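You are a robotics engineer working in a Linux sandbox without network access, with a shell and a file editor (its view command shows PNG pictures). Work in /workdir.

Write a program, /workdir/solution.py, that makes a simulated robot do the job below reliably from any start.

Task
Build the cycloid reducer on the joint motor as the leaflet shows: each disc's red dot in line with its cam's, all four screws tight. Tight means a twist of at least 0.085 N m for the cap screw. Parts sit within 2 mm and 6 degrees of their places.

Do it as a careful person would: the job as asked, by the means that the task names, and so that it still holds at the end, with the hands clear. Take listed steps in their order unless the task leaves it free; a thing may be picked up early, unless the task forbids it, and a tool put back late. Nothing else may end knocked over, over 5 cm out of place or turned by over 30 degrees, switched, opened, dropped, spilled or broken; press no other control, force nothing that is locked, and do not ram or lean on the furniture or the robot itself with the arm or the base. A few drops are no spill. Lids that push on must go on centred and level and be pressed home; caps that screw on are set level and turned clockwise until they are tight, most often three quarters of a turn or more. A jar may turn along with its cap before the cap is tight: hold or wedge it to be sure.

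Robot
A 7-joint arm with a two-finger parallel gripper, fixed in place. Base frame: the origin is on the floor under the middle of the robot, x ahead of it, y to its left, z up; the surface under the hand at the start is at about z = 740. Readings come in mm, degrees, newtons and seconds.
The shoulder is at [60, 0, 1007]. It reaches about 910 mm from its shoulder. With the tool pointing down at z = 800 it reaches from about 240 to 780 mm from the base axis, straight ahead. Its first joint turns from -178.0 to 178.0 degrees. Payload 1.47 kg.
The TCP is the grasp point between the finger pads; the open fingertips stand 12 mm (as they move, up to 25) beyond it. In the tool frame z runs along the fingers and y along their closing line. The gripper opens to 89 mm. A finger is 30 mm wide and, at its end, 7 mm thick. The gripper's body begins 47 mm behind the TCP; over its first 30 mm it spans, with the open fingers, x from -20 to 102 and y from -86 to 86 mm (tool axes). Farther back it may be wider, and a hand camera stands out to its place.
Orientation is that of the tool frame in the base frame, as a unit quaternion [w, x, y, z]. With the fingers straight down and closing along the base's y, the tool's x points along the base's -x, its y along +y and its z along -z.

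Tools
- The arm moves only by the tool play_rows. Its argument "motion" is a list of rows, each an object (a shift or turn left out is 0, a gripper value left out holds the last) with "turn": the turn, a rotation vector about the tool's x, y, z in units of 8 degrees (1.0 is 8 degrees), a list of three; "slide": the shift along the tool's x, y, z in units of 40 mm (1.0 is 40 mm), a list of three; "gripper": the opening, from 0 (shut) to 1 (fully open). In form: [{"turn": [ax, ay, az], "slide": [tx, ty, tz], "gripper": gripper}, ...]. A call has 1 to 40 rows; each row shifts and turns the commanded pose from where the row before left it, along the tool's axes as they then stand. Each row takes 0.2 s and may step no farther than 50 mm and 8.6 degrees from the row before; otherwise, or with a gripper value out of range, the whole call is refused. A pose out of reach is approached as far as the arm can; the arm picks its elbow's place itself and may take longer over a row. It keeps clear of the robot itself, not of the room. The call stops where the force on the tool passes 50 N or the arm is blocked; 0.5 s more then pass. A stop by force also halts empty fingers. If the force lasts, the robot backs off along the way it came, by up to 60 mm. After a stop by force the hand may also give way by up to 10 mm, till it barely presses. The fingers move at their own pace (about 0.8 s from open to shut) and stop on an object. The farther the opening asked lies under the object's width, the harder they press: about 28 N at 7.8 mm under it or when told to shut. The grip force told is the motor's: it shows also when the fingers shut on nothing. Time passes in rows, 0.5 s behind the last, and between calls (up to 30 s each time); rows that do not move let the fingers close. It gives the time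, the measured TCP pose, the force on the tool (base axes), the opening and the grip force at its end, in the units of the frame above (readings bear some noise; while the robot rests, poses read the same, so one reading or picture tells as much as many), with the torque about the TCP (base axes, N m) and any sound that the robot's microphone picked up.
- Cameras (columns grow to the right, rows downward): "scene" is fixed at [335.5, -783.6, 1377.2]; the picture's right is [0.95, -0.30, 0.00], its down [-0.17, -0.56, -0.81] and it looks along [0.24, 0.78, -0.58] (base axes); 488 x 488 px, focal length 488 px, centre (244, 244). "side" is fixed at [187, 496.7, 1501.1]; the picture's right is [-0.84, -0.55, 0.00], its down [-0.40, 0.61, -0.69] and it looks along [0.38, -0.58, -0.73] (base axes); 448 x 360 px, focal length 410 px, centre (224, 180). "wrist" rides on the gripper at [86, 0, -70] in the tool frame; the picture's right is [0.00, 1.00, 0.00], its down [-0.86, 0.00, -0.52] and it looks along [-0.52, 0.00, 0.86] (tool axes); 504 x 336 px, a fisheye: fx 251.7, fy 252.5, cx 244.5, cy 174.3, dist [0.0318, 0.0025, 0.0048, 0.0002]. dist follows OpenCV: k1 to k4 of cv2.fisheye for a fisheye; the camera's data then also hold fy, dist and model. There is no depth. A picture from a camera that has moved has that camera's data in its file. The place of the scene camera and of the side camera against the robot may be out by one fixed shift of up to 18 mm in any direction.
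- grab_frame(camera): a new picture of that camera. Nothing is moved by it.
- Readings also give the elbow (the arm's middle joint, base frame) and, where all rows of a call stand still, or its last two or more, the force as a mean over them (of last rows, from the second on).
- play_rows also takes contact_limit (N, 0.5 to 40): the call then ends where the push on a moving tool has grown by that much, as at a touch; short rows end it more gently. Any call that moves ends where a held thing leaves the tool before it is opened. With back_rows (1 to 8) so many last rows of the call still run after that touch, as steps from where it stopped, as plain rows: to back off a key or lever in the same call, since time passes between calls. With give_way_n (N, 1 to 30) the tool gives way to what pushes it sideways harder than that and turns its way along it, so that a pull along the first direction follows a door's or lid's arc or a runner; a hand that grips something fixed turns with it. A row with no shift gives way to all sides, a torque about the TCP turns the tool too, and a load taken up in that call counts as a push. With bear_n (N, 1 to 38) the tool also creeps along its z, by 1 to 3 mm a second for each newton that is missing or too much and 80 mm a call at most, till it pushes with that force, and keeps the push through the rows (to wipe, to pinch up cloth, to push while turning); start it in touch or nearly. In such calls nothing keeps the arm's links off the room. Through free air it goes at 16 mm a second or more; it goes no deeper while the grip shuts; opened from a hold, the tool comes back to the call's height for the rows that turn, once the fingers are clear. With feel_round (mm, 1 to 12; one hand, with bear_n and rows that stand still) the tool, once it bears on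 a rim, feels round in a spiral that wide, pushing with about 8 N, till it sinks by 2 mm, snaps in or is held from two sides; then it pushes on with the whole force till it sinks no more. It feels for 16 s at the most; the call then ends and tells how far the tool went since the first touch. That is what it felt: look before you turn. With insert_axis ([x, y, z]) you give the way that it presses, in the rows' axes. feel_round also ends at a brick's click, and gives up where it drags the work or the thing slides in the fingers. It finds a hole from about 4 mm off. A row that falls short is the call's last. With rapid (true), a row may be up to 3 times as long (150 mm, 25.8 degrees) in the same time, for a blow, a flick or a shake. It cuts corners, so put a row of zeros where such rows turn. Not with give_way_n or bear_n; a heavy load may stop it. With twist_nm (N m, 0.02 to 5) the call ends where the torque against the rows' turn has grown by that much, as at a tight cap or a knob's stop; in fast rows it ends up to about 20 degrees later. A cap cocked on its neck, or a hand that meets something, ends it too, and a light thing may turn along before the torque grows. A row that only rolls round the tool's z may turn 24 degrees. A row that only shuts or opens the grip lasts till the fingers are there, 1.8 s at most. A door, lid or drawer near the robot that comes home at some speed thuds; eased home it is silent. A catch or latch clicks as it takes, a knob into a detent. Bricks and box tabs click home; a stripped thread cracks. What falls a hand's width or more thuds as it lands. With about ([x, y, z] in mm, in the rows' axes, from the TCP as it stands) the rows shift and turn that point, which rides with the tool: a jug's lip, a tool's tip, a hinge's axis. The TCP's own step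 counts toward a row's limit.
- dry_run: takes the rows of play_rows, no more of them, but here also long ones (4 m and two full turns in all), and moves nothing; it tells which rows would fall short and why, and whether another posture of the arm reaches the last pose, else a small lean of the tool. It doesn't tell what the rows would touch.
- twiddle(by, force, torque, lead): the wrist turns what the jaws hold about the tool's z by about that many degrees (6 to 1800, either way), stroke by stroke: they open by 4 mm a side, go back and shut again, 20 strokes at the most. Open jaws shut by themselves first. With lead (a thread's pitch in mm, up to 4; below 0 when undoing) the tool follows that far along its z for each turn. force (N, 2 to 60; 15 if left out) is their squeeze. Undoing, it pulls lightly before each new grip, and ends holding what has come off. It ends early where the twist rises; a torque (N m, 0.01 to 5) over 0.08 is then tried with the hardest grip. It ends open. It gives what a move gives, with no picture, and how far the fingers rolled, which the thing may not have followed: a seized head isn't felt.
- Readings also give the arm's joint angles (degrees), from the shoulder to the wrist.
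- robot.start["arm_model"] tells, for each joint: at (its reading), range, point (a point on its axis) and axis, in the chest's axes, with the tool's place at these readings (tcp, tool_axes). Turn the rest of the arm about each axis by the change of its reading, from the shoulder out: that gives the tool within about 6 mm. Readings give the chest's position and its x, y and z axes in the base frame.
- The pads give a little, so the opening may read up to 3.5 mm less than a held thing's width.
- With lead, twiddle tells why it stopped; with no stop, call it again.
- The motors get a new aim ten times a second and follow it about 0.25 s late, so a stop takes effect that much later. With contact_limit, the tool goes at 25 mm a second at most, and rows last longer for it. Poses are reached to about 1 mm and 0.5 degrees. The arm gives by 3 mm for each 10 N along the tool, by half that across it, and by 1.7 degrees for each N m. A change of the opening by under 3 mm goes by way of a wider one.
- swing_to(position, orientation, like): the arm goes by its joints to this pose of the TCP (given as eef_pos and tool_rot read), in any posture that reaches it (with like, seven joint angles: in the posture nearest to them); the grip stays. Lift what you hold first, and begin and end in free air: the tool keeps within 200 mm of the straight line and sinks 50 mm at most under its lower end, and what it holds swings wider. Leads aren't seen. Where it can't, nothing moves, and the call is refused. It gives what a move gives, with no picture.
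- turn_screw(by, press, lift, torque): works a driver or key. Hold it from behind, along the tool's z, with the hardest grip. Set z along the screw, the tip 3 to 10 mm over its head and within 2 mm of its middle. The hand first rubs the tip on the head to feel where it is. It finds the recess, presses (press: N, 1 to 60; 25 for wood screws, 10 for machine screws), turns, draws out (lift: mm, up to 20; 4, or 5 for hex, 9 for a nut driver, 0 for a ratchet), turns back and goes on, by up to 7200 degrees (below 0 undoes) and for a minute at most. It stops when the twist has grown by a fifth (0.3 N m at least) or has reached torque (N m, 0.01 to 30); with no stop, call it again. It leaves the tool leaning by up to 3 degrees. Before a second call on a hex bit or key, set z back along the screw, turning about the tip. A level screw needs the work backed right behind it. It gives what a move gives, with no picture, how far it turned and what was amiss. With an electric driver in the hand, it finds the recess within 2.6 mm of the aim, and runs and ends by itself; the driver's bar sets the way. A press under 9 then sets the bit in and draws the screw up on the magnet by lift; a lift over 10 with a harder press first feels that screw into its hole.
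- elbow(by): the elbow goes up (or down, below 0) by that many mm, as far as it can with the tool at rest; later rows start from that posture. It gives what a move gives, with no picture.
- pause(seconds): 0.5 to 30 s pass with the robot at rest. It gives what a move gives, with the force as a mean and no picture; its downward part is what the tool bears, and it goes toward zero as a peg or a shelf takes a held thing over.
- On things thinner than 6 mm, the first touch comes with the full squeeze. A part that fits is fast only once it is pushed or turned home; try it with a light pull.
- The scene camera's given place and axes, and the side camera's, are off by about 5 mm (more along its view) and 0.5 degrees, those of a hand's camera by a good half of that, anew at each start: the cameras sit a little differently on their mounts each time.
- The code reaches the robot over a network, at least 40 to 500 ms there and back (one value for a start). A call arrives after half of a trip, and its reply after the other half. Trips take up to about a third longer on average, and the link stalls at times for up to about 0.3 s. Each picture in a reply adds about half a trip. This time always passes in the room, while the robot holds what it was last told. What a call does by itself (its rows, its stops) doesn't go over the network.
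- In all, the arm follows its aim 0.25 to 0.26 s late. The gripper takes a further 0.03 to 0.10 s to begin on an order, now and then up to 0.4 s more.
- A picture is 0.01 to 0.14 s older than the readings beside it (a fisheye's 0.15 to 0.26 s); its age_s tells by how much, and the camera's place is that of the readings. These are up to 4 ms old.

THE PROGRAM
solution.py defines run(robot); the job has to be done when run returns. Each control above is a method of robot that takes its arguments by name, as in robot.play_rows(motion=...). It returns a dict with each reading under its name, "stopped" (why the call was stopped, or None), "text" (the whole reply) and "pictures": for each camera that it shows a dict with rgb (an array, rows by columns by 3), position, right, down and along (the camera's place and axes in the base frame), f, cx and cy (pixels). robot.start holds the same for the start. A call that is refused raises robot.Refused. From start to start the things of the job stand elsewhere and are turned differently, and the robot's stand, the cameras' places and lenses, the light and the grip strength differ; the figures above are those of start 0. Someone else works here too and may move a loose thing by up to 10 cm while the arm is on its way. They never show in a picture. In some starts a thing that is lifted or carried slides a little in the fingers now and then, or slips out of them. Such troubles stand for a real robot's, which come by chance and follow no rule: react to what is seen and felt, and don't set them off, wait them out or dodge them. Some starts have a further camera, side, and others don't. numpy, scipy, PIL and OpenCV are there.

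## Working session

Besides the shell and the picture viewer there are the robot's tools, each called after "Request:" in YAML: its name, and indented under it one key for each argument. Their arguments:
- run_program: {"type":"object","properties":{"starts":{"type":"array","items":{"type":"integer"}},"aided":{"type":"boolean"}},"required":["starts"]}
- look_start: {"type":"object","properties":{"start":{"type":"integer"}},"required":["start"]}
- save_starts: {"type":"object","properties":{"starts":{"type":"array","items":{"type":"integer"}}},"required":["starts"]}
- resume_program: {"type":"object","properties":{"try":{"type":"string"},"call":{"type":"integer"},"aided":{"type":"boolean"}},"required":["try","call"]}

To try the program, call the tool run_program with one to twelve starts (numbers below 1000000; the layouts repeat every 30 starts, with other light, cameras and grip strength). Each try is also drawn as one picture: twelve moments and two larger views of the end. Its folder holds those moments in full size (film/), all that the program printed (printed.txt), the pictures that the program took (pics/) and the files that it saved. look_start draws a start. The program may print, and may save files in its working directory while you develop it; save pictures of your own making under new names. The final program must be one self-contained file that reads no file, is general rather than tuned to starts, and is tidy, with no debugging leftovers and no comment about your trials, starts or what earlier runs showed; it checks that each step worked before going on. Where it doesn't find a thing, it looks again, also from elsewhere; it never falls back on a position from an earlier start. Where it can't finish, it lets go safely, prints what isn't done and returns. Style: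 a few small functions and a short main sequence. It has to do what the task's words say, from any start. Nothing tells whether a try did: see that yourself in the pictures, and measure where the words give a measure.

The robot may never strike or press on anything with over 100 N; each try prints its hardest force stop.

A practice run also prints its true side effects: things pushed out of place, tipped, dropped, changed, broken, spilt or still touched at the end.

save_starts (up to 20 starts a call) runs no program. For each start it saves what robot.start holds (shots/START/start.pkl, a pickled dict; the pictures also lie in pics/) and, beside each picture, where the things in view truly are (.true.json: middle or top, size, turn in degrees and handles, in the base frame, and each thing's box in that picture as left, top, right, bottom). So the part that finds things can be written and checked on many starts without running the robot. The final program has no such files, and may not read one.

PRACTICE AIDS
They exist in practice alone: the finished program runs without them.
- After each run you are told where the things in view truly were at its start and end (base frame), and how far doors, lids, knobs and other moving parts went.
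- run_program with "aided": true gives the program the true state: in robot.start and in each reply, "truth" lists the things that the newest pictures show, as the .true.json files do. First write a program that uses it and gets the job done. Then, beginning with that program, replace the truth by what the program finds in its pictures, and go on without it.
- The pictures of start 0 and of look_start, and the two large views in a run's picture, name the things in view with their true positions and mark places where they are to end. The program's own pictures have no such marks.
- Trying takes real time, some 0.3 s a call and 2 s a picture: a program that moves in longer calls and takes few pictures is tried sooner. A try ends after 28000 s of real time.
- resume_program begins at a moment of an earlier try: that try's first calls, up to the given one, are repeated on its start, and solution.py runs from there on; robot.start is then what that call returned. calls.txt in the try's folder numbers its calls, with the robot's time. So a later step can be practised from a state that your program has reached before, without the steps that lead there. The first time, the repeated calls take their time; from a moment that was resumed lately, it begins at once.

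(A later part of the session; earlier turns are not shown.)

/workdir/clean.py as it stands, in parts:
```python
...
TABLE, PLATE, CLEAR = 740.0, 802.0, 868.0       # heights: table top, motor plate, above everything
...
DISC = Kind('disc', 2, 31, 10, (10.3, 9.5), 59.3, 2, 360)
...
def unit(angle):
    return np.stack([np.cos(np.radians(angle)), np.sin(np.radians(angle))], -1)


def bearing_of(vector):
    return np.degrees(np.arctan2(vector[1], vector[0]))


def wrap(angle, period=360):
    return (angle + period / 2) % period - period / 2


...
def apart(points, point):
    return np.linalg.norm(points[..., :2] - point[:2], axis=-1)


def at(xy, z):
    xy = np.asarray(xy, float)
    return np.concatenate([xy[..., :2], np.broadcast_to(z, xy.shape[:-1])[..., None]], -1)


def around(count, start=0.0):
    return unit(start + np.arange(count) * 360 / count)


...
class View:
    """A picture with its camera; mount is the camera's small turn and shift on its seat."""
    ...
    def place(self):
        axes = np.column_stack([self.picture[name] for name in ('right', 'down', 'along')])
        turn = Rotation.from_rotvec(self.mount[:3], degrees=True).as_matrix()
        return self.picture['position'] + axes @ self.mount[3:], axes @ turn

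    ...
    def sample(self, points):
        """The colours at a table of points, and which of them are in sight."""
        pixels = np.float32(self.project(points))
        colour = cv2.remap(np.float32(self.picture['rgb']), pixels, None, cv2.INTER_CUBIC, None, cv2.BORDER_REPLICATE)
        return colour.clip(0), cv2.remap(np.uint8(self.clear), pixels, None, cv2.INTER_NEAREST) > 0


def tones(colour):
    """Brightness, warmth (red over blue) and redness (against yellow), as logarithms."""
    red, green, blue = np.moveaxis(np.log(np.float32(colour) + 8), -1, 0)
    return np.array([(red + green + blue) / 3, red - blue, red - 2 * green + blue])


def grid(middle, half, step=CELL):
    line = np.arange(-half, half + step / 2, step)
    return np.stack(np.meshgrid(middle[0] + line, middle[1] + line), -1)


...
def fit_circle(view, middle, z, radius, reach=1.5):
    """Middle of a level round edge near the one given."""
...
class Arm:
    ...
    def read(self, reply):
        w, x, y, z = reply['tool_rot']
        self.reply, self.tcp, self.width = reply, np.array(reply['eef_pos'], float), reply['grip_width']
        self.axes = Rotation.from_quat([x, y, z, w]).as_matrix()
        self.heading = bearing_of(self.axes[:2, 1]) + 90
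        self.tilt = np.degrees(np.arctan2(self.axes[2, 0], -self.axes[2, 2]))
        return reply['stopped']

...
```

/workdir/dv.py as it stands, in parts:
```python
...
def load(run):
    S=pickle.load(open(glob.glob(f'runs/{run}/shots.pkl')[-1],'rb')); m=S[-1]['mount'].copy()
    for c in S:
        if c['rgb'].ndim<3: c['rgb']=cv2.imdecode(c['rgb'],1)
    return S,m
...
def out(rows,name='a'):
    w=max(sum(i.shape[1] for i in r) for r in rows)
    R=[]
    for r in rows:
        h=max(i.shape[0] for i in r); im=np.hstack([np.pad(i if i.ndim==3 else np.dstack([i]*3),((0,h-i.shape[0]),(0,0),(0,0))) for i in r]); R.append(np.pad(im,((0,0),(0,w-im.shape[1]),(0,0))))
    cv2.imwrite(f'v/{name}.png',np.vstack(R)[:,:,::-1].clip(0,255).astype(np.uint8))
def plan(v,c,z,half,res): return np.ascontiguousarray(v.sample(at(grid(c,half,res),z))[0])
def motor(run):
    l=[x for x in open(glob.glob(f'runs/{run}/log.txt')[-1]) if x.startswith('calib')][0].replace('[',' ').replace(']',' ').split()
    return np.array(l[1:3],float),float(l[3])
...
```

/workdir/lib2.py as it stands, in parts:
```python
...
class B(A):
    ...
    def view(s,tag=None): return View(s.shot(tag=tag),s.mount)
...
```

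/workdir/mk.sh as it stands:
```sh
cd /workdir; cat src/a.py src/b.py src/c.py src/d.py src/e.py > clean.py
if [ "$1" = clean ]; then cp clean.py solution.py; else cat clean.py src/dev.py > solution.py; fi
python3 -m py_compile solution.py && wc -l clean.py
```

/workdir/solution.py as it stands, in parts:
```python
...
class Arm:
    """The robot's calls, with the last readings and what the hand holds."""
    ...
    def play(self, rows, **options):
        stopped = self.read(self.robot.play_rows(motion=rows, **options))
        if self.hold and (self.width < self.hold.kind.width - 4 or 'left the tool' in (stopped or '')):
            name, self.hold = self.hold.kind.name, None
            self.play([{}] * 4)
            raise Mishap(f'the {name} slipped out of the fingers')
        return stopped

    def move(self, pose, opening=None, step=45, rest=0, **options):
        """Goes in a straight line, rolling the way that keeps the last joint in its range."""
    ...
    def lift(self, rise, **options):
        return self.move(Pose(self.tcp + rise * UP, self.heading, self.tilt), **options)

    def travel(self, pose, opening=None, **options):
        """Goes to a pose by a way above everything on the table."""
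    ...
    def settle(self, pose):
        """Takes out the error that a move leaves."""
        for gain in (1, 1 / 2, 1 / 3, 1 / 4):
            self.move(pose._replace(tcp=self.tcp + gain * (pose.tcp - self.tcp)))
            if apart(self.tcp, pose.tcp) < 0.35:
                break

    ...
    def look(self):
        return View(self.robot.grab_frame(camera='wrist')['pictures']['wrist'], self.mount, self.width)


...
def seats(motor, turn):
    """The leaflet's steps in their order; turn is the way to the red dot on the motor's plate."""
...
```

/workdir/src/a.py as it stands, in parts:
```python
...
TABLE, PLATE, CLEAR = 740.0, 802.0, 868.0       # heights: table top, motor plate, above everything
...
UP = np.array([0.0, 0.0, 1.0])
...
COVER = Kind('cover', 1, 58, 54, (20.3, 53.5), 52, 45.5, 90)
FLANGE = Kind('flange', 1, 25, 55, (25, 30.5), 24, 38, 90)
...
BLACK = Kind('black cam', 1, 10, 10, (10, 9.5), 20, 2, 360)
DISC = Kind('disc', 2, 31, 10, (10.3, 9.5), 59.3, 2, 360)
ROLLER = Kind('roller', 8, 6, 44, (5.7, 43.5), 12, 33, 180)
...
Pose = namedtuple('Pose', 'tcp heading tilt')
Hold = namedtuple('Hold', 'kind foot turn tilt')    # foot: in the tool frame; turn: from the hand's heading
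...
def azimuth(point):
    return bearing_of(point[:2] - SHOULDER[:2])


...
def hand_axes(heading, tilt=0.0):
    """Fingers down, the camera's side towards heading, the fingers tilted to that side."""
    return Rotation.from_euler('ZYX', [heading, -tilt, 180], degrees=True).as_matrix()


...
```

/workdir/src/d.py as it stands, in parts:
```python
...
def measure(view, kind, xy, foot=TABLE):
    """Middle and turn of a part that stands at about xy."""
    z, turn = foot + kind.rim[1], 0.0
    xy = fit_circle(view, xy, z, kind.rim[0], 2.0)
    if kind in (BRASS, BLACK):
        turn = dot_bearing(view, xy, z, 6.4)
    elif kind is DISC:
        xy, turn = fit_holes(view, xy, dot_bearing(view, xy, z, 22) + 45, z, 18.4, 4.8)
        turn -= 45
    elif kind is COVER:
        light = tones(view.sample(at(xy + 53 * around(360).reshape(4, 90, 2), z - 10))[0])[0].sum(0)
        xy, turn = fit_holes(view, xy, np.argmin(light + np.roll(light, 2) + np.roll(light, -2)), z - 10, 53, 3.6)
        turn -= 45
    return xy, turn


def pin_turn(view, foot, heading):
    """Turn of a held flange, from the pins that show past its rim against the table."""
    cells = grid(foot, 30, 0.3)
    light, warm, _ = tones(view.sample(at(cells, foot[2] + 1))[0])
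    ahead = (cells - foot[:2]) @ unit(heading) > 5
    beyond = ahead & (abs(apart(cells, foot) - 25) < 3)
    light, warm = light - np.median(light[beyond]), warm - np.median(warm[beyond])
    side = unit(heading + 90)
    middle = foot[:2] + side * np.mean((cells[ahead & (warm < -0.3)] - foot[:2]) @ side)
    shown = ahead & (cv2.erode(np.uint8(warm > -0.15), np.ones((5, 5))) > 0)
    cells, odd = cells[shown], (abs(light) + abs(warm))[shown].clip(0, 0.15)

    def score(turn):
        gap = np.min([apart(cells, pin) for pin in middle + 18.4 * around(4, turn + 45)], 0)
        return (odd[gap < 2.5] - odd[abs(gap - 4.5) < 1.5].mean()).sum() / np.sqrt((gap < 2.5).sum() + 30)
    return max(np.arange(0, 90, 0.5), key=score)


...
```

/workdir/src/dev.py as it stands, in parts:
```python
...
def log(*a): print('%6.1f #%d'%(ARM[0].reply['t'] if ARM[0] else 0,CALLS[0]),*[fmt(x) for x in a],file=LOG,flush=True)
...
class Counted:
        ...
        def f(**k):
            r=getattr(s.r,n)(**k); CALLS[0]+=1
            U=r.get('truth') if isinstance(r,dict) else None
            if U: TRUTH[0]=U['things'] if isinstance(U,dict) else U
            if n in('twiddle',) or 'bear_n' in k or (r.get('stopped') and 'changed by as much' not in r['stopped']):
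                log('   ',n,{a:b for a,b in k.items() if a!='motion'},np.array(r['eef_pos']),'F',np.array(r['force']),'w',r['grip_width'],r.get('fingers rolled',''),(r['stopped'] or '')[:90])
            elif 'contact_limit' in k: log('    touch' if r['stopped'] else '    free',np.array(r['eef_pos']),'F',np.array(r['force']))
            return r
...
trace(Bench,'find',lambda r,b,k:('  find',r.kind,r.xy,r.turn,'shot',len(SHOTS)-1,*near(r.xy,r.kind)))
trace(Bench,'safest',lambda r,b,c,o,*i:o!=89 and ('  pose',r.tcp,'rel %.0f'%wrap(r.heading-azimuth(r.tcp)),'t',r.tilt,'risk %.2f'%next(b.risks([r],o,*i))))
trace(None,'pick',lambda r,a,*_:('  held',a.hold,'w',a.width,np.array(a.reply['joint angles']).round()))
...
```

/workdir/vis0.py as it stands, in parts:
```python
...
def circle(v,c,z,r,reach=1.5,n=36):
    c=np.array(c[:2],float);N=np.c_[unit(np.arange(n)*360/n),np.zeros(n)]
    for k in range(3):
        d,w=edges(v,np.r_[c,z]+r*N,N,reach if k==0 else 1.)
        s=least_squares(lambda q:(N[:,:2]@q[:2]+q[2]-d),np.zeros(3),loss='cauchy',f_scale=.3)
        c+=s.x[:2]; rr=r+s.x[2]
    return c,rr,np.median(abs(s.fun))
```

View /workdir/runs/013_start72/film.png

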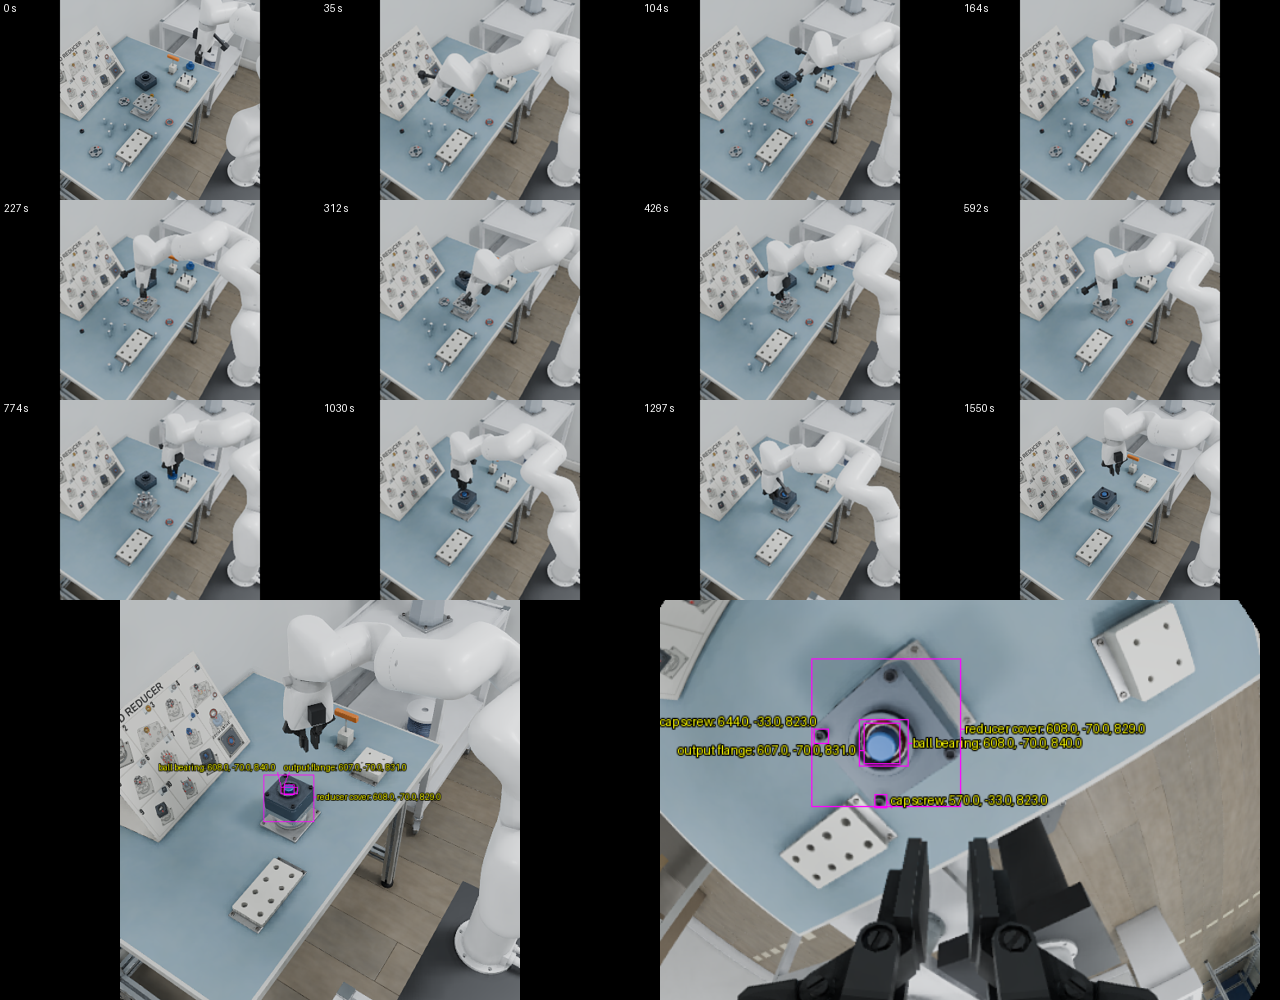

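```bash
cd /workdir && cat > cams.py <<'EOF'
from dv import *
for run in sorted(glob.glob('runs/'+sys.argv[1])):
    S=pickle.load(open(run+'/shots.pkl','rb')); L=open(run+'/log.txt').read().split('\n')
    c=[l for l in L if ' calib ' in l][-1].split(); M=np.array(c[3:5],float); turn=round(float(c[5])/45)*45
    fits=[(float(l.split()[0]),l.split()[3]) for l in L if ' FIT ' in l]; last=None; print(run,M,c[5:7])
    for s in S:
        T=[t for t in s['truth'] or [] if ('cam' in t['name'] or 'disc' in t['name']) and apart(np.array(t['centre']),M)<5]
        T.sort(key=lambda t:(t['centre'][2]//8,'disc' in t['name']))
        st=' '.join('%s%+d'%(t['name'][:2],wrap(t['yaw']-turn,180)) for t in T)
        if st!=last and T: print('   t',s['t'],'after',len([f for f in fits if f[0]<s['t']]),s['tag'],st); last=st
EOF
python3 cams.py '013_*'; sed -n '/FIT black/,/FIT flange/p' runs/013_start60/log.txt | grep -A7 "held" | grep -v "round\|find\|pose" | cut -c1-130 | head -70
```

```text
runs/013_start60 [607.05 -69.98] ['269.93', '0.124']
   t 184.0 after 0 look_down br+0
   t 234.0 after 1 look_down br+2 cy+0
   t 281.8 after 2 look_down br+1 cy+0 bl+1
   t 328.2 after 3 look_down br+1 cy+0 bl+3 cy+0
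   t 536.0 after 8 look_round br+1 cy+0 bl+0 cy-4
   t 574.1 after 9 look_round br+1 cy-1 bl+0 cy-3
   t 659.0 after 10 look_round br+1 cy+0 bl+3 cy-4
   t 699.9 after 11 look_round br+1 cy+0 bl+4 cy-3
   t 734.9 after 12 look_round br+1 cy+0 bl+3 cy-4
   t 777.9 after 13 look_round br+1 cy+1 bl+6 cy+1
runs/013_start72 [607.   -69.91] ['269.98', '0.178']
   t 181.6 after 0 look_down br+1
   t 229.9 after 1 look_down br-5 cy+0
   t 310.2 after 2 look_down br-5 cy+0 bl+1
   t 354.8 after 3 look_down br-5 cy+0 bl+2 cy+0
   t 523.5 after 8 look_round br-5 cy+0 bl+2 cy-1
   t 751.7 after 12 look_round br-5 cy+1 bl+2 cy-2
   t 792.2 after 13 look_round br-5 cy+1 bl+3 cy+1
runs/013_start76 [507.39 129.68] ['269.89', '0.145']
   t 202.3 after 0 look_down br+1
   t 258.6 after 1 look_down br+4 cy+1
   t 283.2 after 1 look_down br+6 cy+0
   t 331.5 after 2 look_down br+6 cy+0 bl+0
   t 381.1 after 3 look_down br+6 cy+0 bl-1 cy+0
   t 433.5 after 5 look_round br+6 cy-1 bl-1 cy+0
   t 522.0 after 7 look_round br+6 cy-2 bl-1 cy+1
   t 566.0 after 8 look_round br+6 cy-2 bl-1 cy+0
   t 611.8 after 9 look_round br+6 cy-2 bl-1 cy+1
   t 653.3 after 10 look_round br+6 cy-2 bl-1 cy+0
   t 700.5 after 11 look_round br+6 cy-2 bl-1 cy+1
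   t 742.7 after 12 look_round br+6 cy-1 bl-1 cy+1
   t 793.0 after 13 look_round br+6 cy-1 bl-2 cy+2
 305.9 #191   held (disc [-1.0 0.8 23.4] 12.4 0) w 59.1 [16.0 15.0 12.0 137.0 -6.0 28.0 10.0]
 310.2 #194     free [607.5 -65.7 849.9] F [-0.4 0.6 -1.8]
 313.6 #196     touch [606.4 -66.9 846.5] F [1.1 -0.2 1.0]
 319.4 #197   sink True [-0.6 -1.1 -0.2] rel 84
 319.4 #198     play_rows {'bear_n': 12} [606.3 -68.2 835.5] F [-6.6 0.0 10.3] w 59.1  
 328.2 #203   seated [0.0 0.4] 90.1 shot 46 true [-0.1 -1.0 818.0] 90.0 0 (812.0 823.0)
 329.9 #204 FIT disc
--
 349.1 #219   held (roller [-0.2 -0.0 57.2] 19.8 0) w 12.0 [-4.0 10.0 -8.0 136.0 2.0 33.0 6.0]
 353.2 #222     free [608.2 -105.5 883.2] F [-0.3 1.5 -1.2]
 359.2 #227     touch [607.1 -105.2 849.2] F [-0.3 0.0 0.6]
 364.1 #227   sink True [-0.1 -0.2 0.0] rel 11
 364.1 #228     play_rows {'bear_n': 12} [608.6 -105.5 849.1] F [-2.9 0.5 11.7] w 12.0  
 368.6 #230 FIT roller
--
 391.3 #246   held (roller [-0.1 -0.0 58.5] 0.1 0) w 12.4 [1.0 49.0 -1.0 72.0 1.0 59.0 -1.0]
 395.4 #249     free [608.5 -34.7 883.1] F [0.4 0.1 -0.2]
 398.8 #251     touch [607.9 -34.7 850.6] F [0.5 -0.3 0.4]
 403.7 #251   sink True [0.7 0.3 0.1] rel 4
 403.7 #252     play_rows {'bear_n': 12} [609.2 -34.7 850.6] F [-2.1 -0.2 11.3] w 12.4  
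 407.9 #254 FIT roller
--
 429.5 #272   held (roller [0.2 0.0 58.0] 0.1 0) w 12.2 [1.0 9.0 -3.0 138.0 1.0 33.0 -3.0]
 434.8 #275     free [641.2 -68.7 883.5] F [0.3 0.3 -0.3]
 438.2 #277     touch [642.4 -69.5 850.2] F [-0.5 0.4 1.1]
 443.1 #277   sink True [0.3 0.3 0.2] rel -83
 443.1 #278     play_rows {'bear_n': 12} [643.2 -69.9 849.8] F [-4.1 0.4 11.9] w 12.2  
 447.8 #280 FIT roller
--
 472.6 #298   held (roller [-21.4 -0.0 57.7] 19.8 15) w 12.0 [8.0 51.0 -0.0 74.0 -10.0 43.0 34.0]
 479.0 #302     touch [669.7 78.0 801.4] F [-1.0 -0.2 0.0]
 484.8 #304   set down [664.9 77.2]
 497.6 #316     free [665.0 78.7 814.0] F [0.5 -0.2 1.5]
--
 505.2 #321   held (roller [0.7 -0.0 58.3] -9.6 0) w 11.7 [1.0 38.0 8.0 92.0 -6.0 51.0 2.0]
 510.1 #324     free [571.5 -69.3 882.5] F [-0.3 -0.5 -0.3]
 513.5 #326     touch [572.1 -69.9 857.6] F [-1.2 0.1 -0.5]
 527.0 #327   sink True [-3.8 -0.9 -1.3] rel -83
 527.0 #328     play_rows {'bear_n': 12} [570.4 -71.2 848.0] F [-1.6 1.3 13.2] w 12.0  
 531.7 #330 FIT roller
 546.0 #342     free [455.2 -19.3 814.3] F [0.7 -0.4 -0.6]
--
 554.7 #348   held (roller [0.4 -0.0 57.8] -0.3 0) w 12.3 [14.0 4.0 -16.0 145.0 2.0 31.0 -5.0]
 558.0 #351     free [631.6 -95.2 883.3] F [0.5 0.3 0.0]
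 561.4 #353     touch [631.9 -95.1 849.6] F [0.0 -0.4 -0.2]
 566.3 #353   sink True [0.4 -0.1 -0.2] rel 54
 566.3 #354     play_rows {'bear_n': 12} [632.4 -95.4 849.4] F [-3.8 1.0 11.5] w 12.3  
 570.9 #356 FIT roller
--
 590.0 #371   held (roller [-20.5 0.0 58.3] -9.8 15) w 12.1 [18.0 58.0 -16.0 63.0 18.0 46.0 -10.0]
 596.3 #375     touch [668.0 88.9 801.7] F [0.3 0.4 0.3]
 601.9 #377   set down [663.4 89.2]
 614.9 #389     free [661.8 88.5 813.7] F [-0.5 -1.5 0.0]
--
 623.4 #395   held (roller [-0.6 0.0 57.6] -9.6 0) w 11.8 [24.0 40.0 -19.0 92.0 16.0 51.0 -11.0]
 626.4 #398     free [582.5 -44.9 883.7] F [-0.3 -0.1 0.2]
 629.8 #400     touch [582.8 -44.9 856.7] F [-0.2 0.2 -0.4]
 650.1 #401   sink True [-0.4 3.0 -1.7] rel 47
 650.1 #402     play_rows {'bear_n': 12} [583.1 -42.0 847.7] F [-4.6 -1.2 12.0] w 11.8  
 654.8 #404 FIT roller
 671.6 #416     free [736.6 -82.4 813.1] F [-0.5 -0.8 0.7]
--
 679.4 #421   held (roller [0.1 0.0 57.2] 10.3 0) w 11.8 [6.0 56.0 -22.0 64.0 20.0 64.0 -6.0]
 682.7 #424     free [632.1 -44.8 881.3] F [0.7 -0.1 0.1]
 688.0 #428     touch [631.4 -45.5 849.0] F [0.6 -0.2 0.8]
 692.5 #428   sink True [-0.4 -0.3 -0.2] rel -40
 692.5 #429     play_rows {'bear_n': 12} [633.1 -45.5 848.8] F [-2.8 -0.3 11.7] w 11.8  
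 696.8 #431 FIT roller
--
 715.0 #446   held (roller [0.4 -0.0 58.5] 10.1 0) w 12.2 [41.0 0.0 -52.0 149.0 1.0 31.0 -2.0]
```

```bash
cd /workdir && for s in 72 76; do sed -n '/FIT brass/,/FIT disc/p' runs/013_start$s/log.txt | sed -n '/held/,$p'| cut -c1-190; done; cat runs/013_*/log.txt | grep -B1 "feel_round" | grep -v "^--" | cut -c1-170; grep -h "!\|pins" runs/013_*/log.txt
```

```text
 206.6 #128   held (disc [-0.4 -1.5 23.4] -115.8 0) w 58.9 [23.0 48.0 1.0 81.0 -2.0 51.0 -8.0]
 211.1 #131     free [608.1 -73.6 840.0] F [0.5 0.0 -0.6]
 218.1 #136     touch [607.9 -73.5 835.1] F [-0.2 -0.5 0.0]
 219.5 #137     play_rows {'bear_n': 10, 'feel_round': 3} [607.0 -73.9 825.1] F [-1.3 0.8 -0.6] w 58.9  stopped in row 3: it sank and bears again, or is held from two sides; the commanded po
 222.6 #137   sink True [-1.1 -0.8 -0.3] rel 33
 222.6 #138     play_rows {'bear_n': 12} [607.1 -73.9 825.0] F [-7.4 0.9 12.4] w 58.9  
 229.9 #143   seated [-0.4 -0.5] -89.4 shot 37 true [-0.0 -0.1 807.0] -90.0 0 (802.0 812.0)
 231.5 #144 FIT disc
 230.8 #126   held (disc [-2.0 1.2 23.4] 11.4 0) w 59.3 [139.0 -54.0 -124.0 100.0 -53.0 57.0 29.0]
 237.1 #129     free [508.0 125.1 838.0] F [0.8 0.4 -1.9]
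 244.5 #134     touch [508.0 125.7 825.4] F [-0.3 0.9 -0.1]
 247.2 #134   sink True [-0.1 0.2 -0.0] rel -117
 247.2 #135     play_rows {'bear_n': 12} [508.3 125.9 825.2] F [-3.7 -0.5 8.9] w 59.3  
 258.6 #140   seated [0.4 -0.4] -88.5 shot 37 true [-0.4 0.3 807.0] -89.0 0 (802.0 812.0)
 265.8 #144     free [509.1 126.0 827.1] F [-0.5 0.7 0.1]
 283.2 #155   seated [0.9 -0.1] -90.0 shot 38 true [0.6 1.3 807.0] -90.0 0 (802.0 812.0)
 285.3 #156 FIT disc
 313.6 #196     touch [606.4 -66.9 846.5] F [1.1 -0.2 1.0]
 315.3 #197     play_rows {'bear_n': 10, 'feel_round': 3} [605.9 -68.0 835.6] F [-0.1 -0.4 -0.4] w 59.1  stopped in row 3: it sank and bears again, or is held from two si
 513.5 #326     touch [572.1 -69.9 857.6] F [-1.2 0.1 -0.5]
 517.5 #327     play_rows {'bear_n': 10, 'feel_round': 3} [568.3 -70.2 849.0] F [1.9 0.2 -0.1] w 12.0  stopped in row 3: it sank and bears again, or is held from two side
 629.8 #400     touch [582.8 -44.9 856.7] F [-0.2 0.2 -0.4]
 633.7 #401     play_rows {'bear_n': 10, 'feel_round': 3} [582.3 -41.8 847.9] F [1.1 -0.5 -0.2] w 11.8  stopped in row 3: it sank and bears again, or is held from two sid
 218.1 #136     touch [607.9 -73.5 835.1] F [-0.2 -0.5 0.0]
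 219.5 #137     play_rows {'bear_n': 10, 'feel_round': 3} [607.0 -73.9 825.1] F [-1.3 0.8 -0.6] w 58.9  stopped in row 3: it sank and bears again, or is held from two sid
 780.1 #519     touch [608.5 -70.7 873.2] F [-1.2 0.0 -0.6]
 783.0 #520     play_rows {'bear_n': 10, 'feel_round': 3} [607.9 -70.3 866.7] F [0.0 0.4 -0.4] w 23.8  stopped in row 3: it sank and bears again, or is held from two side
 757.5 #477   pins 86.0 shot 80 true [-0.1 0.1 896.0] -180.0 1 (868.0 923.0)
 773.9 #514   pins 89.0 shot 86 true [0.8 -0.5 897.0] -90.0 0 (870.0 925.0)
 771.0 #454   pins 23.0 shot 75 true [-0.7 -0.2 898.0] -65.0 0 (870.0 926.0)
```

```bash
cd /workdir && cat > t10.py <<'EOF'
from dv import *
rows=[]
for run in ('013_start60','013_start72','013_start76'):
    S,m=load(run); row=[]
    for i,c in enumerate(S):
        h=bearing_of(c['R'][:2,1])+90
        if c['tag']=='pick':
            t=min([t for t in c['truth'] if 'disc' in t['name']],key=lambda t:apart(np.array(t['centre']),c['tcp'])); p=np.array(t['centre'][:2],float)
            v0=View(S[i-1],m,89); v=View(c,m,c['width']); p0,a0=measure(v0,DISC,v0.place()[0][:2])
            o=[]
            for dz in (0,.5,1):
                q,a=measure(v,DISC,p0,TABLE+dz); o+=[((q-p0)@np.array([unit(h),unit(h-90)]).T),round(a-a0,1)]
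            b=fit_circle(v,q,750,10.3)
            print(run,'disc',*o,'bore',(b-p0)@np.array([unit(h),unit(h-90)]).T,'tilt %.1f'%np.degrees(np.arccos(-c['R'][2,2])), 'y',(at(q,0)-c['tcp'])@c['R'][:,1])
            im=plan(v,q,750,35,.2).clip(0,255).astype(np.uint8)
            for hc,r in [(x,4.8) for x in q+18.4*around(4,a+45)]+[(q,10.3)]: cv2.circle(im,tuple(np.int32(((hc-q)/.2+175)*16)),int(r/.2*16),(255,0,0),1,cv2.LINE_AA,4)
            row.append(im)
        if c['tag']=='fit' and 23<c['width']<25:
            t=[t for t in c['truth'] if 'flange' in t['name']][0]; v=View(c,m,c['width'])
            L=[l for l in open(f'runs/{run}/log.txt') if 'held (flange' in l][-1].replace('[',' ').replace(']',' ').split(); foot=c['tcp']+c['R']@np.array(L[4:7],float)
            im=plan(v,foot,foot[2]+1,35,.2).clip(0,255).astype(np.uint8)
            for hc in foot[:2]+18.4*around(4,t['yaw']+45): cv2.circle(im,tuple(np.int32(((hc-foot[:2])/.2+175)*16)),int(2.5/.2*16),(255,0,0),1,cv2.LINE_AA,4)
            row.append(im); print('pins',wrap(pin_turn(v,foot,h)-t['yaw'],90),'rel',wrap(t['yaw']+45-h,90))
    rows.append(row)
out(rows)
EOF
python3 t10.py
```

```text
013_start60 disc [-0.52 -0.55] 0.2 [-0.02 -0.5 ] 0.2 [ 0.46 -0.49] 0.1 bore [ 0.54 -0.12] tilt 0.3 y -0.6030491654331152
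013_start60 disc [-1.15  0.27] -0.5 [-0.65  0.28] -0.5 [-0.14  0.3 ] -0.4 bore [-0.37  0.39] tilt 0.5 y 3.3827741349290186
pins -3.0 rel -20.626295901423404
013_start72 disc [-0.79 -1.89] -0.4 [-0.3  -1.92] -0.4 [ 0.19 -1.93] -0.5 bore [ 0.46 -1.84] tilt 0.4 y -6.661064299078194
013_start72 disc [-1.19  1.15] -0.2 [-0.68  1.16] -0.2 [-0.18  1.16] -0.2 bore [0.48 1.38] tilt 0.6 y 0.14817014279757845
pins -1.0 rel -20.514176514371613
013_start76 disc [-0.68  0.64] 0.6 [-0.1  -0.07] -0.9 [-1.65  0.42] -7.0 bore [-3.48 -1.65] tilt 0.3 y 0.9889573977995352
013_start76 disc [-0.45 -1.61] 4.3 [0.09 0.59] -2.0 [-3.97 -0.48] -11.7 bore [-4.08 -0.44] tilt 0.0 y 0.8141792245233624
pins -2.0 rel -18.85412718736046
```

View /workdir/v/a.png

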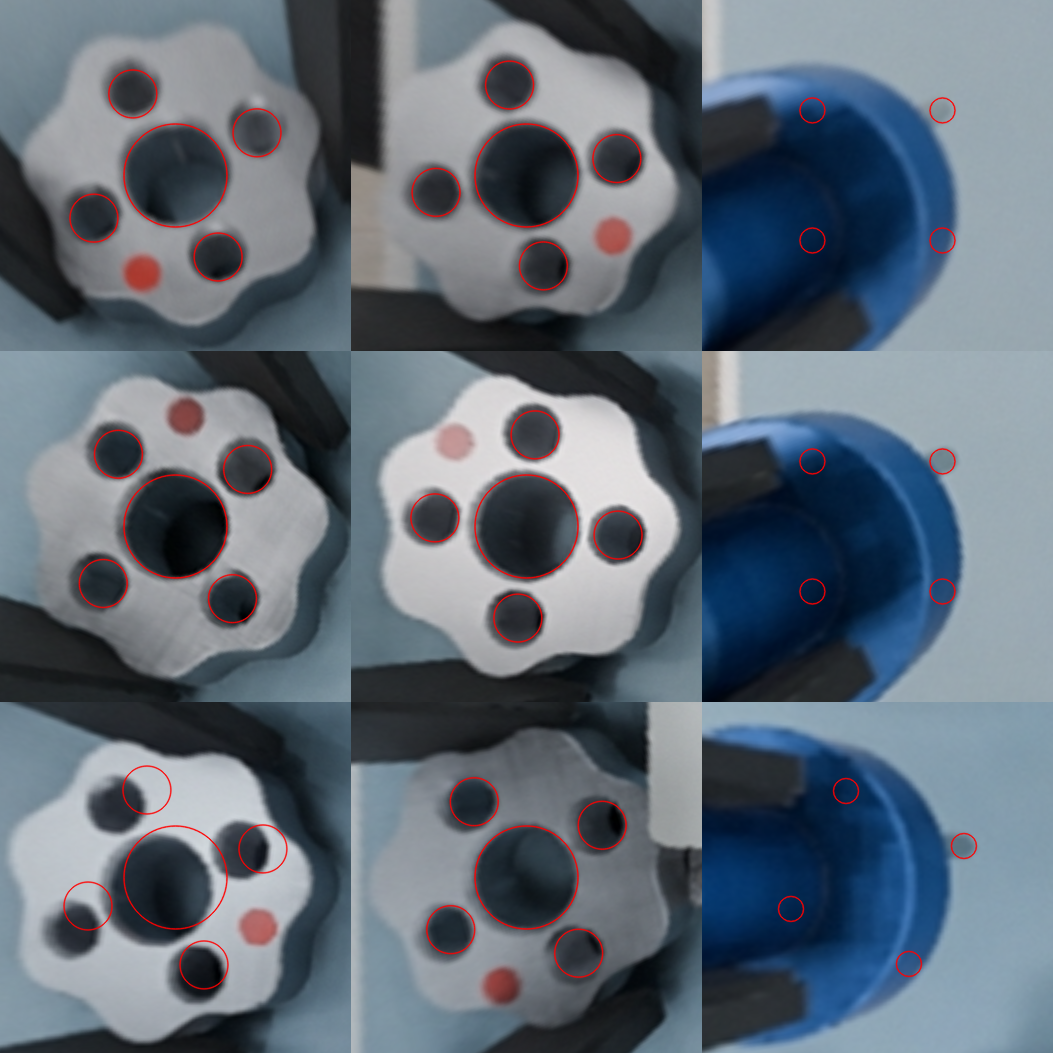

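```bash
cd /workdir && cat > t11.py <<'EOF'
from dv import *
def pin2(view, foot, heading, rad=2.5, zs=(1,4,7)):
    cells = grid(foot, 30, 0.3)
    light, warm, _ = tones(view.sample(at(cells, foot[2] + 1))[0])
    ahead = (cells - foot[:2]) @ unit(heading) > 5
    beyond = ahead & (abs(apart(cells, foot) - 25) < 3)
    light, warm = light - np.median(light[beyond]), warm - np.median(warm[beyond])
    shown = ahead & (cv2.erode(np.uint8(warm > -0.15), np.ones((5, 5))) > 0)
    cells, odd = cells[shown], (abs(light) + abs(warm))[shown].clip(0, 0.15)
    eye=view.place()[0]
    def score(turn):
        pins=foot[:2] + 18.4 * around(4, turn + 45)
        gap = np.min([apart(cells, eye[:2]+(pin-eye[:2])*(eye[2]-foot[2]-1)/(eye[2]-foot[2]-z)) for pin in pins for z in zs], 0)
        return (odd[gap < rad] - odd[abs(gap - 4.5) < 1.5].mean()).sum() / np.sqrt((gap < rad).sum() + 30)
    return max(np.arange(0, 90, 0.5), key=score)
for run in sorted(glob.glob('runs/'+sys.argv[1])):
    run=run[5:]; S,m=load(run)
    for i,c in enumerate(S):
        h=bearing_of(c['R'][:2,1])+90
        if c['tag']=='fit' and 23<c['width']<25:
            t=[t for t in c['truth'] if 'flange' in t['name']][0]; v=View(c,m,c['width'])
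            L=[l for l in open(f'runs/{run}/log.txt') if 'held (flange' in l and float(l.split()[0])<c['t']][-1].replace('[',' ').replace(']',' ').split(); foot=c['tcp']+c['R']@np.array(L[4:7],float)
            print(run,'rel %.0f'%wrap(t['yaw']+45-h,90),[float(wrap(x-t['yaw'],90)) for x in (pin_turn(v,foot,h),pin2(v,foot,h,zs=(1,)),pin2(v,foot,h),pin2(v,foot,h,zs=(1,3,5,7,9,11,13,15)))])
EOF
python3 t11.py '013_*'
```

```text
013_start60 rel -21 [-3.0, -1.0, -0.5, -1.0]
013_start72 rel -21 [-1.0, 0.5, 0.5, 0.5]
013_start76 rel -19 [-2.0, 0.0, 0.0, 0.0]
```

```bash
cd /workdir && python3 - <<'EOF'
s=open('src/d.py').read()
i=s.index("    side = unit(heading + 90)"); j=s.index("    shown = ahead")
s=s[:i]+s[j:]
s=s.replace("for pin in middle + 18.4 * around(4, turn + 45)","for pin in foot[:2] + 18.4 * around(4, turn + 45)")
s=s.replace("xy = fit_circle(view, xy, z, kind.rim[0], 2.0)","xy = fit_circle(view, xy, z, kind.rim[0], 3.5 if kind in (DISC, FLANGE, COVER) else 2.0)")
open('src/d.py','w').write(s)
s=open('src/a.py').read()
s=s.replace("(10.3, 9.5), 59.3","(10.3, 10.3), 59.3")
open('src/a.py','w').write(s)
EOF
grep calib runs/013_start72/log.txt runs/013_start60/log.txt; sed -n '/FIT brass/,/FIT disc/p' runs/013_start72/log.txt | grep find
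cat > exp.py <<'EOF'
def yaws(arm,M):
    arm.robot.grab_frame(camera='wrist'); T=[t for t in TRUTH[0] if ('cam' in t['name'] or 'disc' in t['name']) and apart(np.array(t['centre']),M)<5]
    T.sort(key=lambda t:(t['centre'][2]//8,'disc' in t['name'])); return ' '.join('%s%+d'%(t['name'][:2],wrap(t['yaw']+90,180)) for t in T)
def _run(robot):
    arm=Arm(robot) if 'eef_pos' in robot.start else None
    if arm is None:
        robot.start=robot.pause(seconds=.5); arm=Arm(robot)
    if arm.width>40:
        arm.mount[:]=MOUNT72; M=np.array([607.,-69.91]); turn=270
        xy,t=measure(arm.look(),DISC,arm.tcp[:2]); arm.hold=Hold(DISC,(at(xy,TABLE)-arm.tcp)@arm.axes,t-arm.heading,0); seat=seats(M,turn)[1]
        offs=[(0,0)]*5+[(.5,0),(0,.5),(-.5,0),(0,-.5),(1,0),(0,1),(-1,0),(0,-1),(1.5,0),(0,1.5),(0,0),(0,0),(0,-.7),(0,0),(0,.7),(0,0)]
    else:
        M=np.array([607.05,-69.98]); turn=270; arm.hold=Hold(ROLLER,np.array([.7,0,58.3]),90,0); seat=seats(M,turn)[7]
        offs=[(0,0)]*4+[(.6,0),(0,.6),(-.6,0),(0,-.6),(1.2,0),(0,1.2),(-1.2,0),(0,-1.2),(0,0),(0,0)]
    kind,foot,t,_=arm.hold; way=azimuth(seat.xy); h=way+wrap(seat.turn-t-way,kind.period); log(arm.hold,h)
    for k,o in enumerate(offs):
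        home=Pose(at(seat.xy+o[0]*unit(seat.turn)+o[1]*unit(seat.turn+90),seat.foot)-hand_axes(h)@foot,h,0); above=home._replace(tcp=home.tcp+(seat.entry+3-seat.foot)*UP)
        if k==0: arm.travel(home._replace(tcp=home.tcp+(CLEAR-seat.foot)*UP))
        arm.move(above,step=5); arm.settle(above); A=np.array([unit(seat.turn),unit(seat.turn+90)])
        rel=lambda: np.r_[A@(arm.tcp-home.tcp)[:2]+o,arm.tcp[2]-home.tcp[2]]
        e0=rel(); arm.lift(home.tcp[2]-5-arm.tcp[2],step=2,contact_limit=5); e1=rel(); y1=yaws(arm,M); R=[]
        if e1[2]>3:
            for i in range(2):
                arm.play([{}]*6,bear_n=9,give_way_n=1.5); R+=[rel(),'h%.1f t%.1f'%(wrap(arm.heading-h),np.degrees(np.arccos(-arm.axes[2,2])))]
                if R[-2][2]<3: break
            R.append(yaws(arm,M))
        log('TRY',o,e0,e1,y1,*R)
        arm.lift(above.tcp[2]-arm.tcp[2],step=4)
EOF
sh mk.sh; python3 - <<'EOF'
import pickle
m=pickle.load(open('/workdir/runs/013_start72/shots.pkl','rb'))[-1]['mount'].tolist()
open('/workdir/solution.py','a').write(f'MOUNT72={m}\n'+open('/workdir/exp.py').read())
EOF
sed -n '126,130p;320,323p' runs/013_start72/calls.txt | cut -c1-100; sed -n '320,323p' runs/013_start60/calls.txt | cut -c1-100
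```

```text
runs/013_start72/log.txt:  67.3 #54 calib 607.00 -69.91 269.98 0.178 (-0.1 -0.1 0.2 1.7 1.3 2.5)
runs/013_start60/log.txt:  70.2 #54 calib 607.05 -69.98 269.93 0.124 (-0.2 0.2 -0.1 4.1 2.1 -3.1)
 193.1 #117   find disc [651.2 255.9] -82.8 shot 35 true [-0.2 1.1 745.0] -83.0 0 (740.0 750.0)
787 clean.py
126 204.8 s play_rows
127 206.6 s play_rows
128 206.7 s grab_frame
129 208.9 s play_rows
130 211.1 s play_rows
320 490.4 s play_rows
321 491.5 s play_rows
322 492.5 s play_rows
323 494.5 s play_rows
320 503.9 s play_rows
321 505.2 s play_rows
322 506.6 s play_rows
323 510.1 s play_rows
```

Request:
resume_program:
  try: "runs/013_start72"
  call: 127
  aided: true

```text
start 72: the program ran to its end; ended at 405 s after 188 calls; force stops 0; side effects: cy disc1 is still touched; picture: runs/014_start72/film.png
truly, at the start (base frame, mm): brass cam middle [632.0, -167.0, 745.0], turned -76.0 degrees; cycloid disc middle [731.0, -52.0, 745.0], turned -129.0 degrees; black cam middle [783.0, 207.0, 745.0], turned 94.0 degrees; cycloid disc middle [651.0, 257.0, 745.0], turned -83.0 degrees; steel roller middle [615.0, 86.0, 762.0], turned -2.0 degrees; steel roller middle [652.0, 155.0, 762.0], turned -65.0 degrees; steel roller middle [498.0, 252.0, 748.0], turned -167.0 degrees; steel roller middle [672.0, 116.0, 762.0], turned -49.0 degrees; steel roller middle [799.0, -88.0, 762.0], turned 170.0 degrees; steel roller middle [718.0, 112.0, 762.0], turned 62.0 degrees; steel roller middle [465.0, 49.0, 762.0], turned 21.0 degrees; steel roller middle [542.0, 286.0, 762.0], turned 93.0 degrees; output flange middle [565.0, -470.0, 767.0], turned -126.0 degrees; ball bearing middle [459.0, -62.0, 745.0], turned -150.0 degrees; reducer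 cover middle [715.0, -231.0, 767.0], turned -103.0 degrees; cap screw middle [544.0, -367.0, 772.0], turned -90.0 degrees
truly, at the end (base frame, mm): brass cam middle [607.0, -72.0, 807.0], turned -92.0 degrees; cycloid disc middle [731.0, -52.0, 745.0], turned -129.0 degrees; black cam middle [783.0, 207.0, 745.0], turned 94.0 degrees; cycloid disc middle [608.0, -71.0, 821.0], turned -90.0 degrees; steel roller middle [615.0, 86.0, 762.0], turned -2.0 degrees; steel roller middle [652.0, 155.0, 762.0], turned -65.0 degrees; steel roller middle [498.0, 252.0, 748.0], turned -167.0 degrees; steel roller middle [672.0, 116.0, 762.0], turned -49.0 degrees; steel roller middle [799.0, -88.0, 762.0], turned 170.0 degrees; steel roller middle [718.0, 112.0, 762.0], turned 62.0 degrees; steel roller middle [465.0, 49.0, 762.0], turned 21.0 degrees; steel roller middle [542.0, 286.0, 762.0], turned 93.0 degrees; output flange middle [565.0, -470.0, 767.0], turned -126.0 degrees; ball bearing middle [459.0, -62.0, 745.0], turned -150.0 degrees; reducer cover middle [715.0, -231.0, 767.0], turned -103.0 degrees; cap screw middle [544.0, -367.0, 772.0], turned -90.0 degrees
```

Request:
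resume_program:
  try: "runs/013_start60"
  call: 321
  aided: true

```text
start 60: the program ran to its end; ended at 678 s after 110 calls; force stops 0; side effects: cy roller7 is still touched; picture: runs/015_start60/film.png
truly, at the start (base frame, mm): brass cam middle [739.0, -217.0, 745.0], turned 78.0 degrees; cycloid disc middle [438.0, 200.0, 745.0], turned 35.0 degrees; black cam middle [743.0, -131.0, 745.0], turned 166.0 degrees; cycloid disc middle [681.0, 86.0, 745.0], turned 107.0 degrees; steel roller middle [795.0, 105.0, 762.0], turned 17.0 degrees; steel roller middle [724.0, -2.0, 762.0], turned 153.0 degrees; steel roller middle [425.0, -71.0, 762.0], turned -124.0 degrees; steel roller middle [487.0, -92.0, 762.0], turned 12.0 degrees; steel roller middle [484.0, -15.0, 762.0], turned 51.0 degrees; steel roller middle [454.0, -20.0, 762.0], turned 82.0 degrees; steel roller middle [737.0, -82.0, 762.0], turned -130.0 degrees; steel roller middle [766.0, 80.0, 762.0], turned -178.0 degrees; output flange middle [524.0, -180.0, 767.0], turned -176.0 degrees; ball bearing middle [673.0, -148.0, 745.0], turned -3.0 degrees; reducer cover middle [729.0, -311.0, 767.0], turned -161.0 degrees; cap screw middle [544.0, -367.0, 772.0], turned -90.0 degrees
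truly, at the end (base frame, mm): brass cam middle [607.0, -72.0, 807.0], turned -89.0 degrees; cycloid disc middle [607.0, -69.0, 818.0], turned 89.0 degrees; black cam middle [607.0, -68.0, 818.0], turned -87.0 degrees; cycloid disc middle [607.0, -71.0, 807.0], turned -90.0 degrees; steel roller middle [795.0, 105.0, 762.0], turned 17.0 degrees; steel roller middle [607.0, -35.0, 814.0], turned 152.0 degrees; steel roller middle [425.0, -71.0, 762.0], turned -124.0 degrees; steel roller middle [607.0, -105.0, 814.0], turned 32.0 degrees; steel roller middle [642.0, -70.0, 814.0], turned -38.0 degrees; steel roller middle [454.0, -20.0, 762.0], turned 82.0 degrees; steel roller middle [737.0, -82.0, 762.0], turned -130.0 degrees; steel roller middle [572.0, -70.0, 848.0], turned 102.0 degrees; output flange middle [524.0, -180.0, 767.0], turned -176.0 degrees; ball bearing middle [673.0, -148.0, 745.0], turned -3.0 degrees; reducer cover middle [729.0, -311.0, 767.0], turned -161.0 degrees; cap screw middle [544.0, -367.0, 772.0], turned -90.0 degrees
```

```bash
cd /workdir; for r in runs/014* runs/015*; do echo $r; grep "TRY\|Error\|(disc\|(roller" $r/log.txt | cut -c8-200; done
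```

```text
runs/014_start72
#1 (disc [0.3 -1.2 23.2] -115.9 0) 25.9
#9 TRY (0 0) [-0.2 0.2 13.1] [0.2 0.6 0.1] br+4 cy+0
#20 TRY (0 0) [-0.1 0.5 13.6] [-0.4 2.2 10.7] br+4 cy+0 [-0.5 1.1 10.5] h-0.2 t0.2 [-0.5 1.3 10.3] h-0.2 t0.2 br+5 cy+0
#29 TRY (0 0) [0.0 0.2 13.6] [-0.1 0.3 8.5] br+0 cy+0 [0.0 0.4 -0.3] h0.4 t0.5 br+2 cy+1
#37 TRY (0 0) [0.1 0.3 14.1] [-0.1 1.6 10.2] br-5 cy+0 [-0.2 1.5 10.1] h0.0 t0.4 [-0.2 1.6 10.1] h0.0 t0.4 br-5 cy+0
#45 TRY (0 0) [0.8 -0.1 13.8] [-0.3 0.3 -0.2] br-3 cy+0
#53 TRY (0.5 0) [0.7 0.1 13.0] [0.8 0.5 10.3] br-2 cy+0 [1.0 1.1 10.0] h0.0 t0.4 [1.0 1.1 10.1] h0.0 t0.4 br-2 cy+0
#64 TRY (0 0.5) [-0.4 1.1 13.8] [-0.5 1.3 10.4] br-3 cy+1 [-0.5 1.5 10.3] h0.4 t0.5 [-0.5 1.6 10.3] h0.4 t0.5 br-3 cy+1
#71 TRY (-0.5 0) [-0.8 -0.0 13.6] [-0.2 0.3 -0.1] br+1 cy+0
#79 TRY (0 -0.5) [-1.4 -0.9 14.1] [-0.1 -0.3 -0.3] br-3 cy+0
#88 TRY (1 0) [1.2 0.3 13.9] [0.9 0.5 10.0] br-6 cy+0 [1.0 1.3 10.1] h0.0 t0.2 [1.0 1.4 10.1] h0.0 t0.3 br-6 cy+0
#99 TRY (0 1) [-0.2 0.6 13.7] [-0.3 0.9 10.1] br-6 cy+0 [-0.3 1.3 9.9] h0.0 t0.3 [-0.3 1.3 9.9] h0.0 t0.3 br-6 cy+0
#110 TRY (-1 0) [-0.9 0.2 13.5] [-1.1 2.3 10.2] br-4 cy+0 [-1.1 2.2 10.2] h0.0 t0.0 [-1.1 2.2 10.2] h0.0 t0.0 br-4 cy+0
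#118 TRY (0 -1) [0.8 -1.2 13.0] [-0.4 0.1 -0.2] br-5 cy+0
#126 TRY (1.5 0) [1.3 -0.6 12.9] [0.6 -0.3 0.0] br-7 cy+0
#137 TRY (0 1.5) [-0.6 1.4 13.2] [0.4 2.9 10.2] br-8 cy+0 [0.5 3.0 10.2] h0.0 t0.5 [0.5 3.1 10.2] h0.0 t0.5 br-8 cy+0
#148 TRY (0 0) [-0.5 -0.3 13.8] [-0.6 1.5 10.0] br-7 cy+0 [-0.3 1.3 9.9] h0.0 t0.2 [-0.3 1.3 9.9] h0.0 t0.2 br-7 cy+0
#153 TRY (0 0) [-0.1 -0.2 13.5] [0.8 -0.2 -0.2] br-6 cy+0
#161 TRY (0 -0.7) [0.0 -0.7 12.9] [-0.1 -0.7 -0.1] br-7 cy+0
#169 TRY (0 0) [0.4 -0.3 13.6] [-0.2 0.6 -0.4] br-3 cy+0
#179 TRY (0 0.7) [0.2 1.0 12.7] [-0.3 0.4 8.4] br+1 cy+0 [-0.2 0.5 -0.5] h0.1 t0.5 br+3 cy+0
#187 TRY (0 0) [0.2 0.5 13.1] [0.2 0.5 -0.4] br-5 cy+0
runs/015_start60
#0 (roller [0.7 0.0 58.3] 90 0) -90.0
#10 TRY (0 0) [0.1 -0.2 34.0] [-0.2 0.3 7.4] br+1 cy+0 bl+3 cy+0 [-0.6 0.1 -0.3] h0.2 t0.4 br+1 cy+0 bl+3 cy+0
#15 TRY (0 0) [0.2 0.0 33.3] [-0.4 -0.3 0.1] br+1 cy+0 bl+3 cy+0
#23 TRY (0 0) [0.6 0.0 33.1] [-0.2 -0.3 0.1] br+1 cy+0 bl+3 cy+0
#30 TRY (0 0) [0.1 0.2 33.6] [-0.6 0.1 0.0] br+1 cy+0 bl+3 cy+0
#38 TRY (0.6 0) [0.3 -0.4 33.1] [-0.2 0.2 0.0] br+1 cy+0 bl+3 cy+0
#44 TRY (0 0.6) [-0.2 0.4 33.5] [-0.5 0.3 -0.3] br+1 cy+0 bl+3 cy+0
#52 TRY (-0.6 0) [-0.8 -0.1 33.0] [-0.5 -0.1 -0.2] br+1 cy+0 bl+3 cy-1
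#59 TRY (0 -0.6) [0.1 -0.7 33.5] [0.0 -0.2 0.0] br+1 cy+0 bl+3 cy-1
#66 TRY (1.2 0) [1.4 -0.1 33.4] [0.5 -0.1 0.0] br+1 cy+0 bl+3 cy-1
#76 TRY (0 1.2) [0.2 1.4 33.4] [-0.1 0.4 7.4] br+1 cy+0 bl+3 cy-1 [-0.5 1.3 -0.2] h0.2 t0.3 br+1 cy+0 bl+3 cy-1
#86 TRY (-1.2 0) [-1.5 0.3 33.9] [-0.7 0.4 6.8] br+1 cy+0 bl+3 cy-1 [-1.1 0.8 -0.6] h0.2 t0.2 br+1 cy+0 bl+3 cy-1
#94 TRY (0 -1.2) [0.3 -1.5 34.0] [0.0 -0.3 -0.3] br+1 cy+0 bl+3 cy-1
#101 TRY (0 0) [-0.2 -0.2 33.8] [-0.2 0.0 -0.4] br+1 cy+0 bl+3 cy-1
#109 TRY (0 0) [0.0 -0.1 34.1] [-0.2 0.1 -0.4] br+1 cy+0 bl+3 cy-1
```

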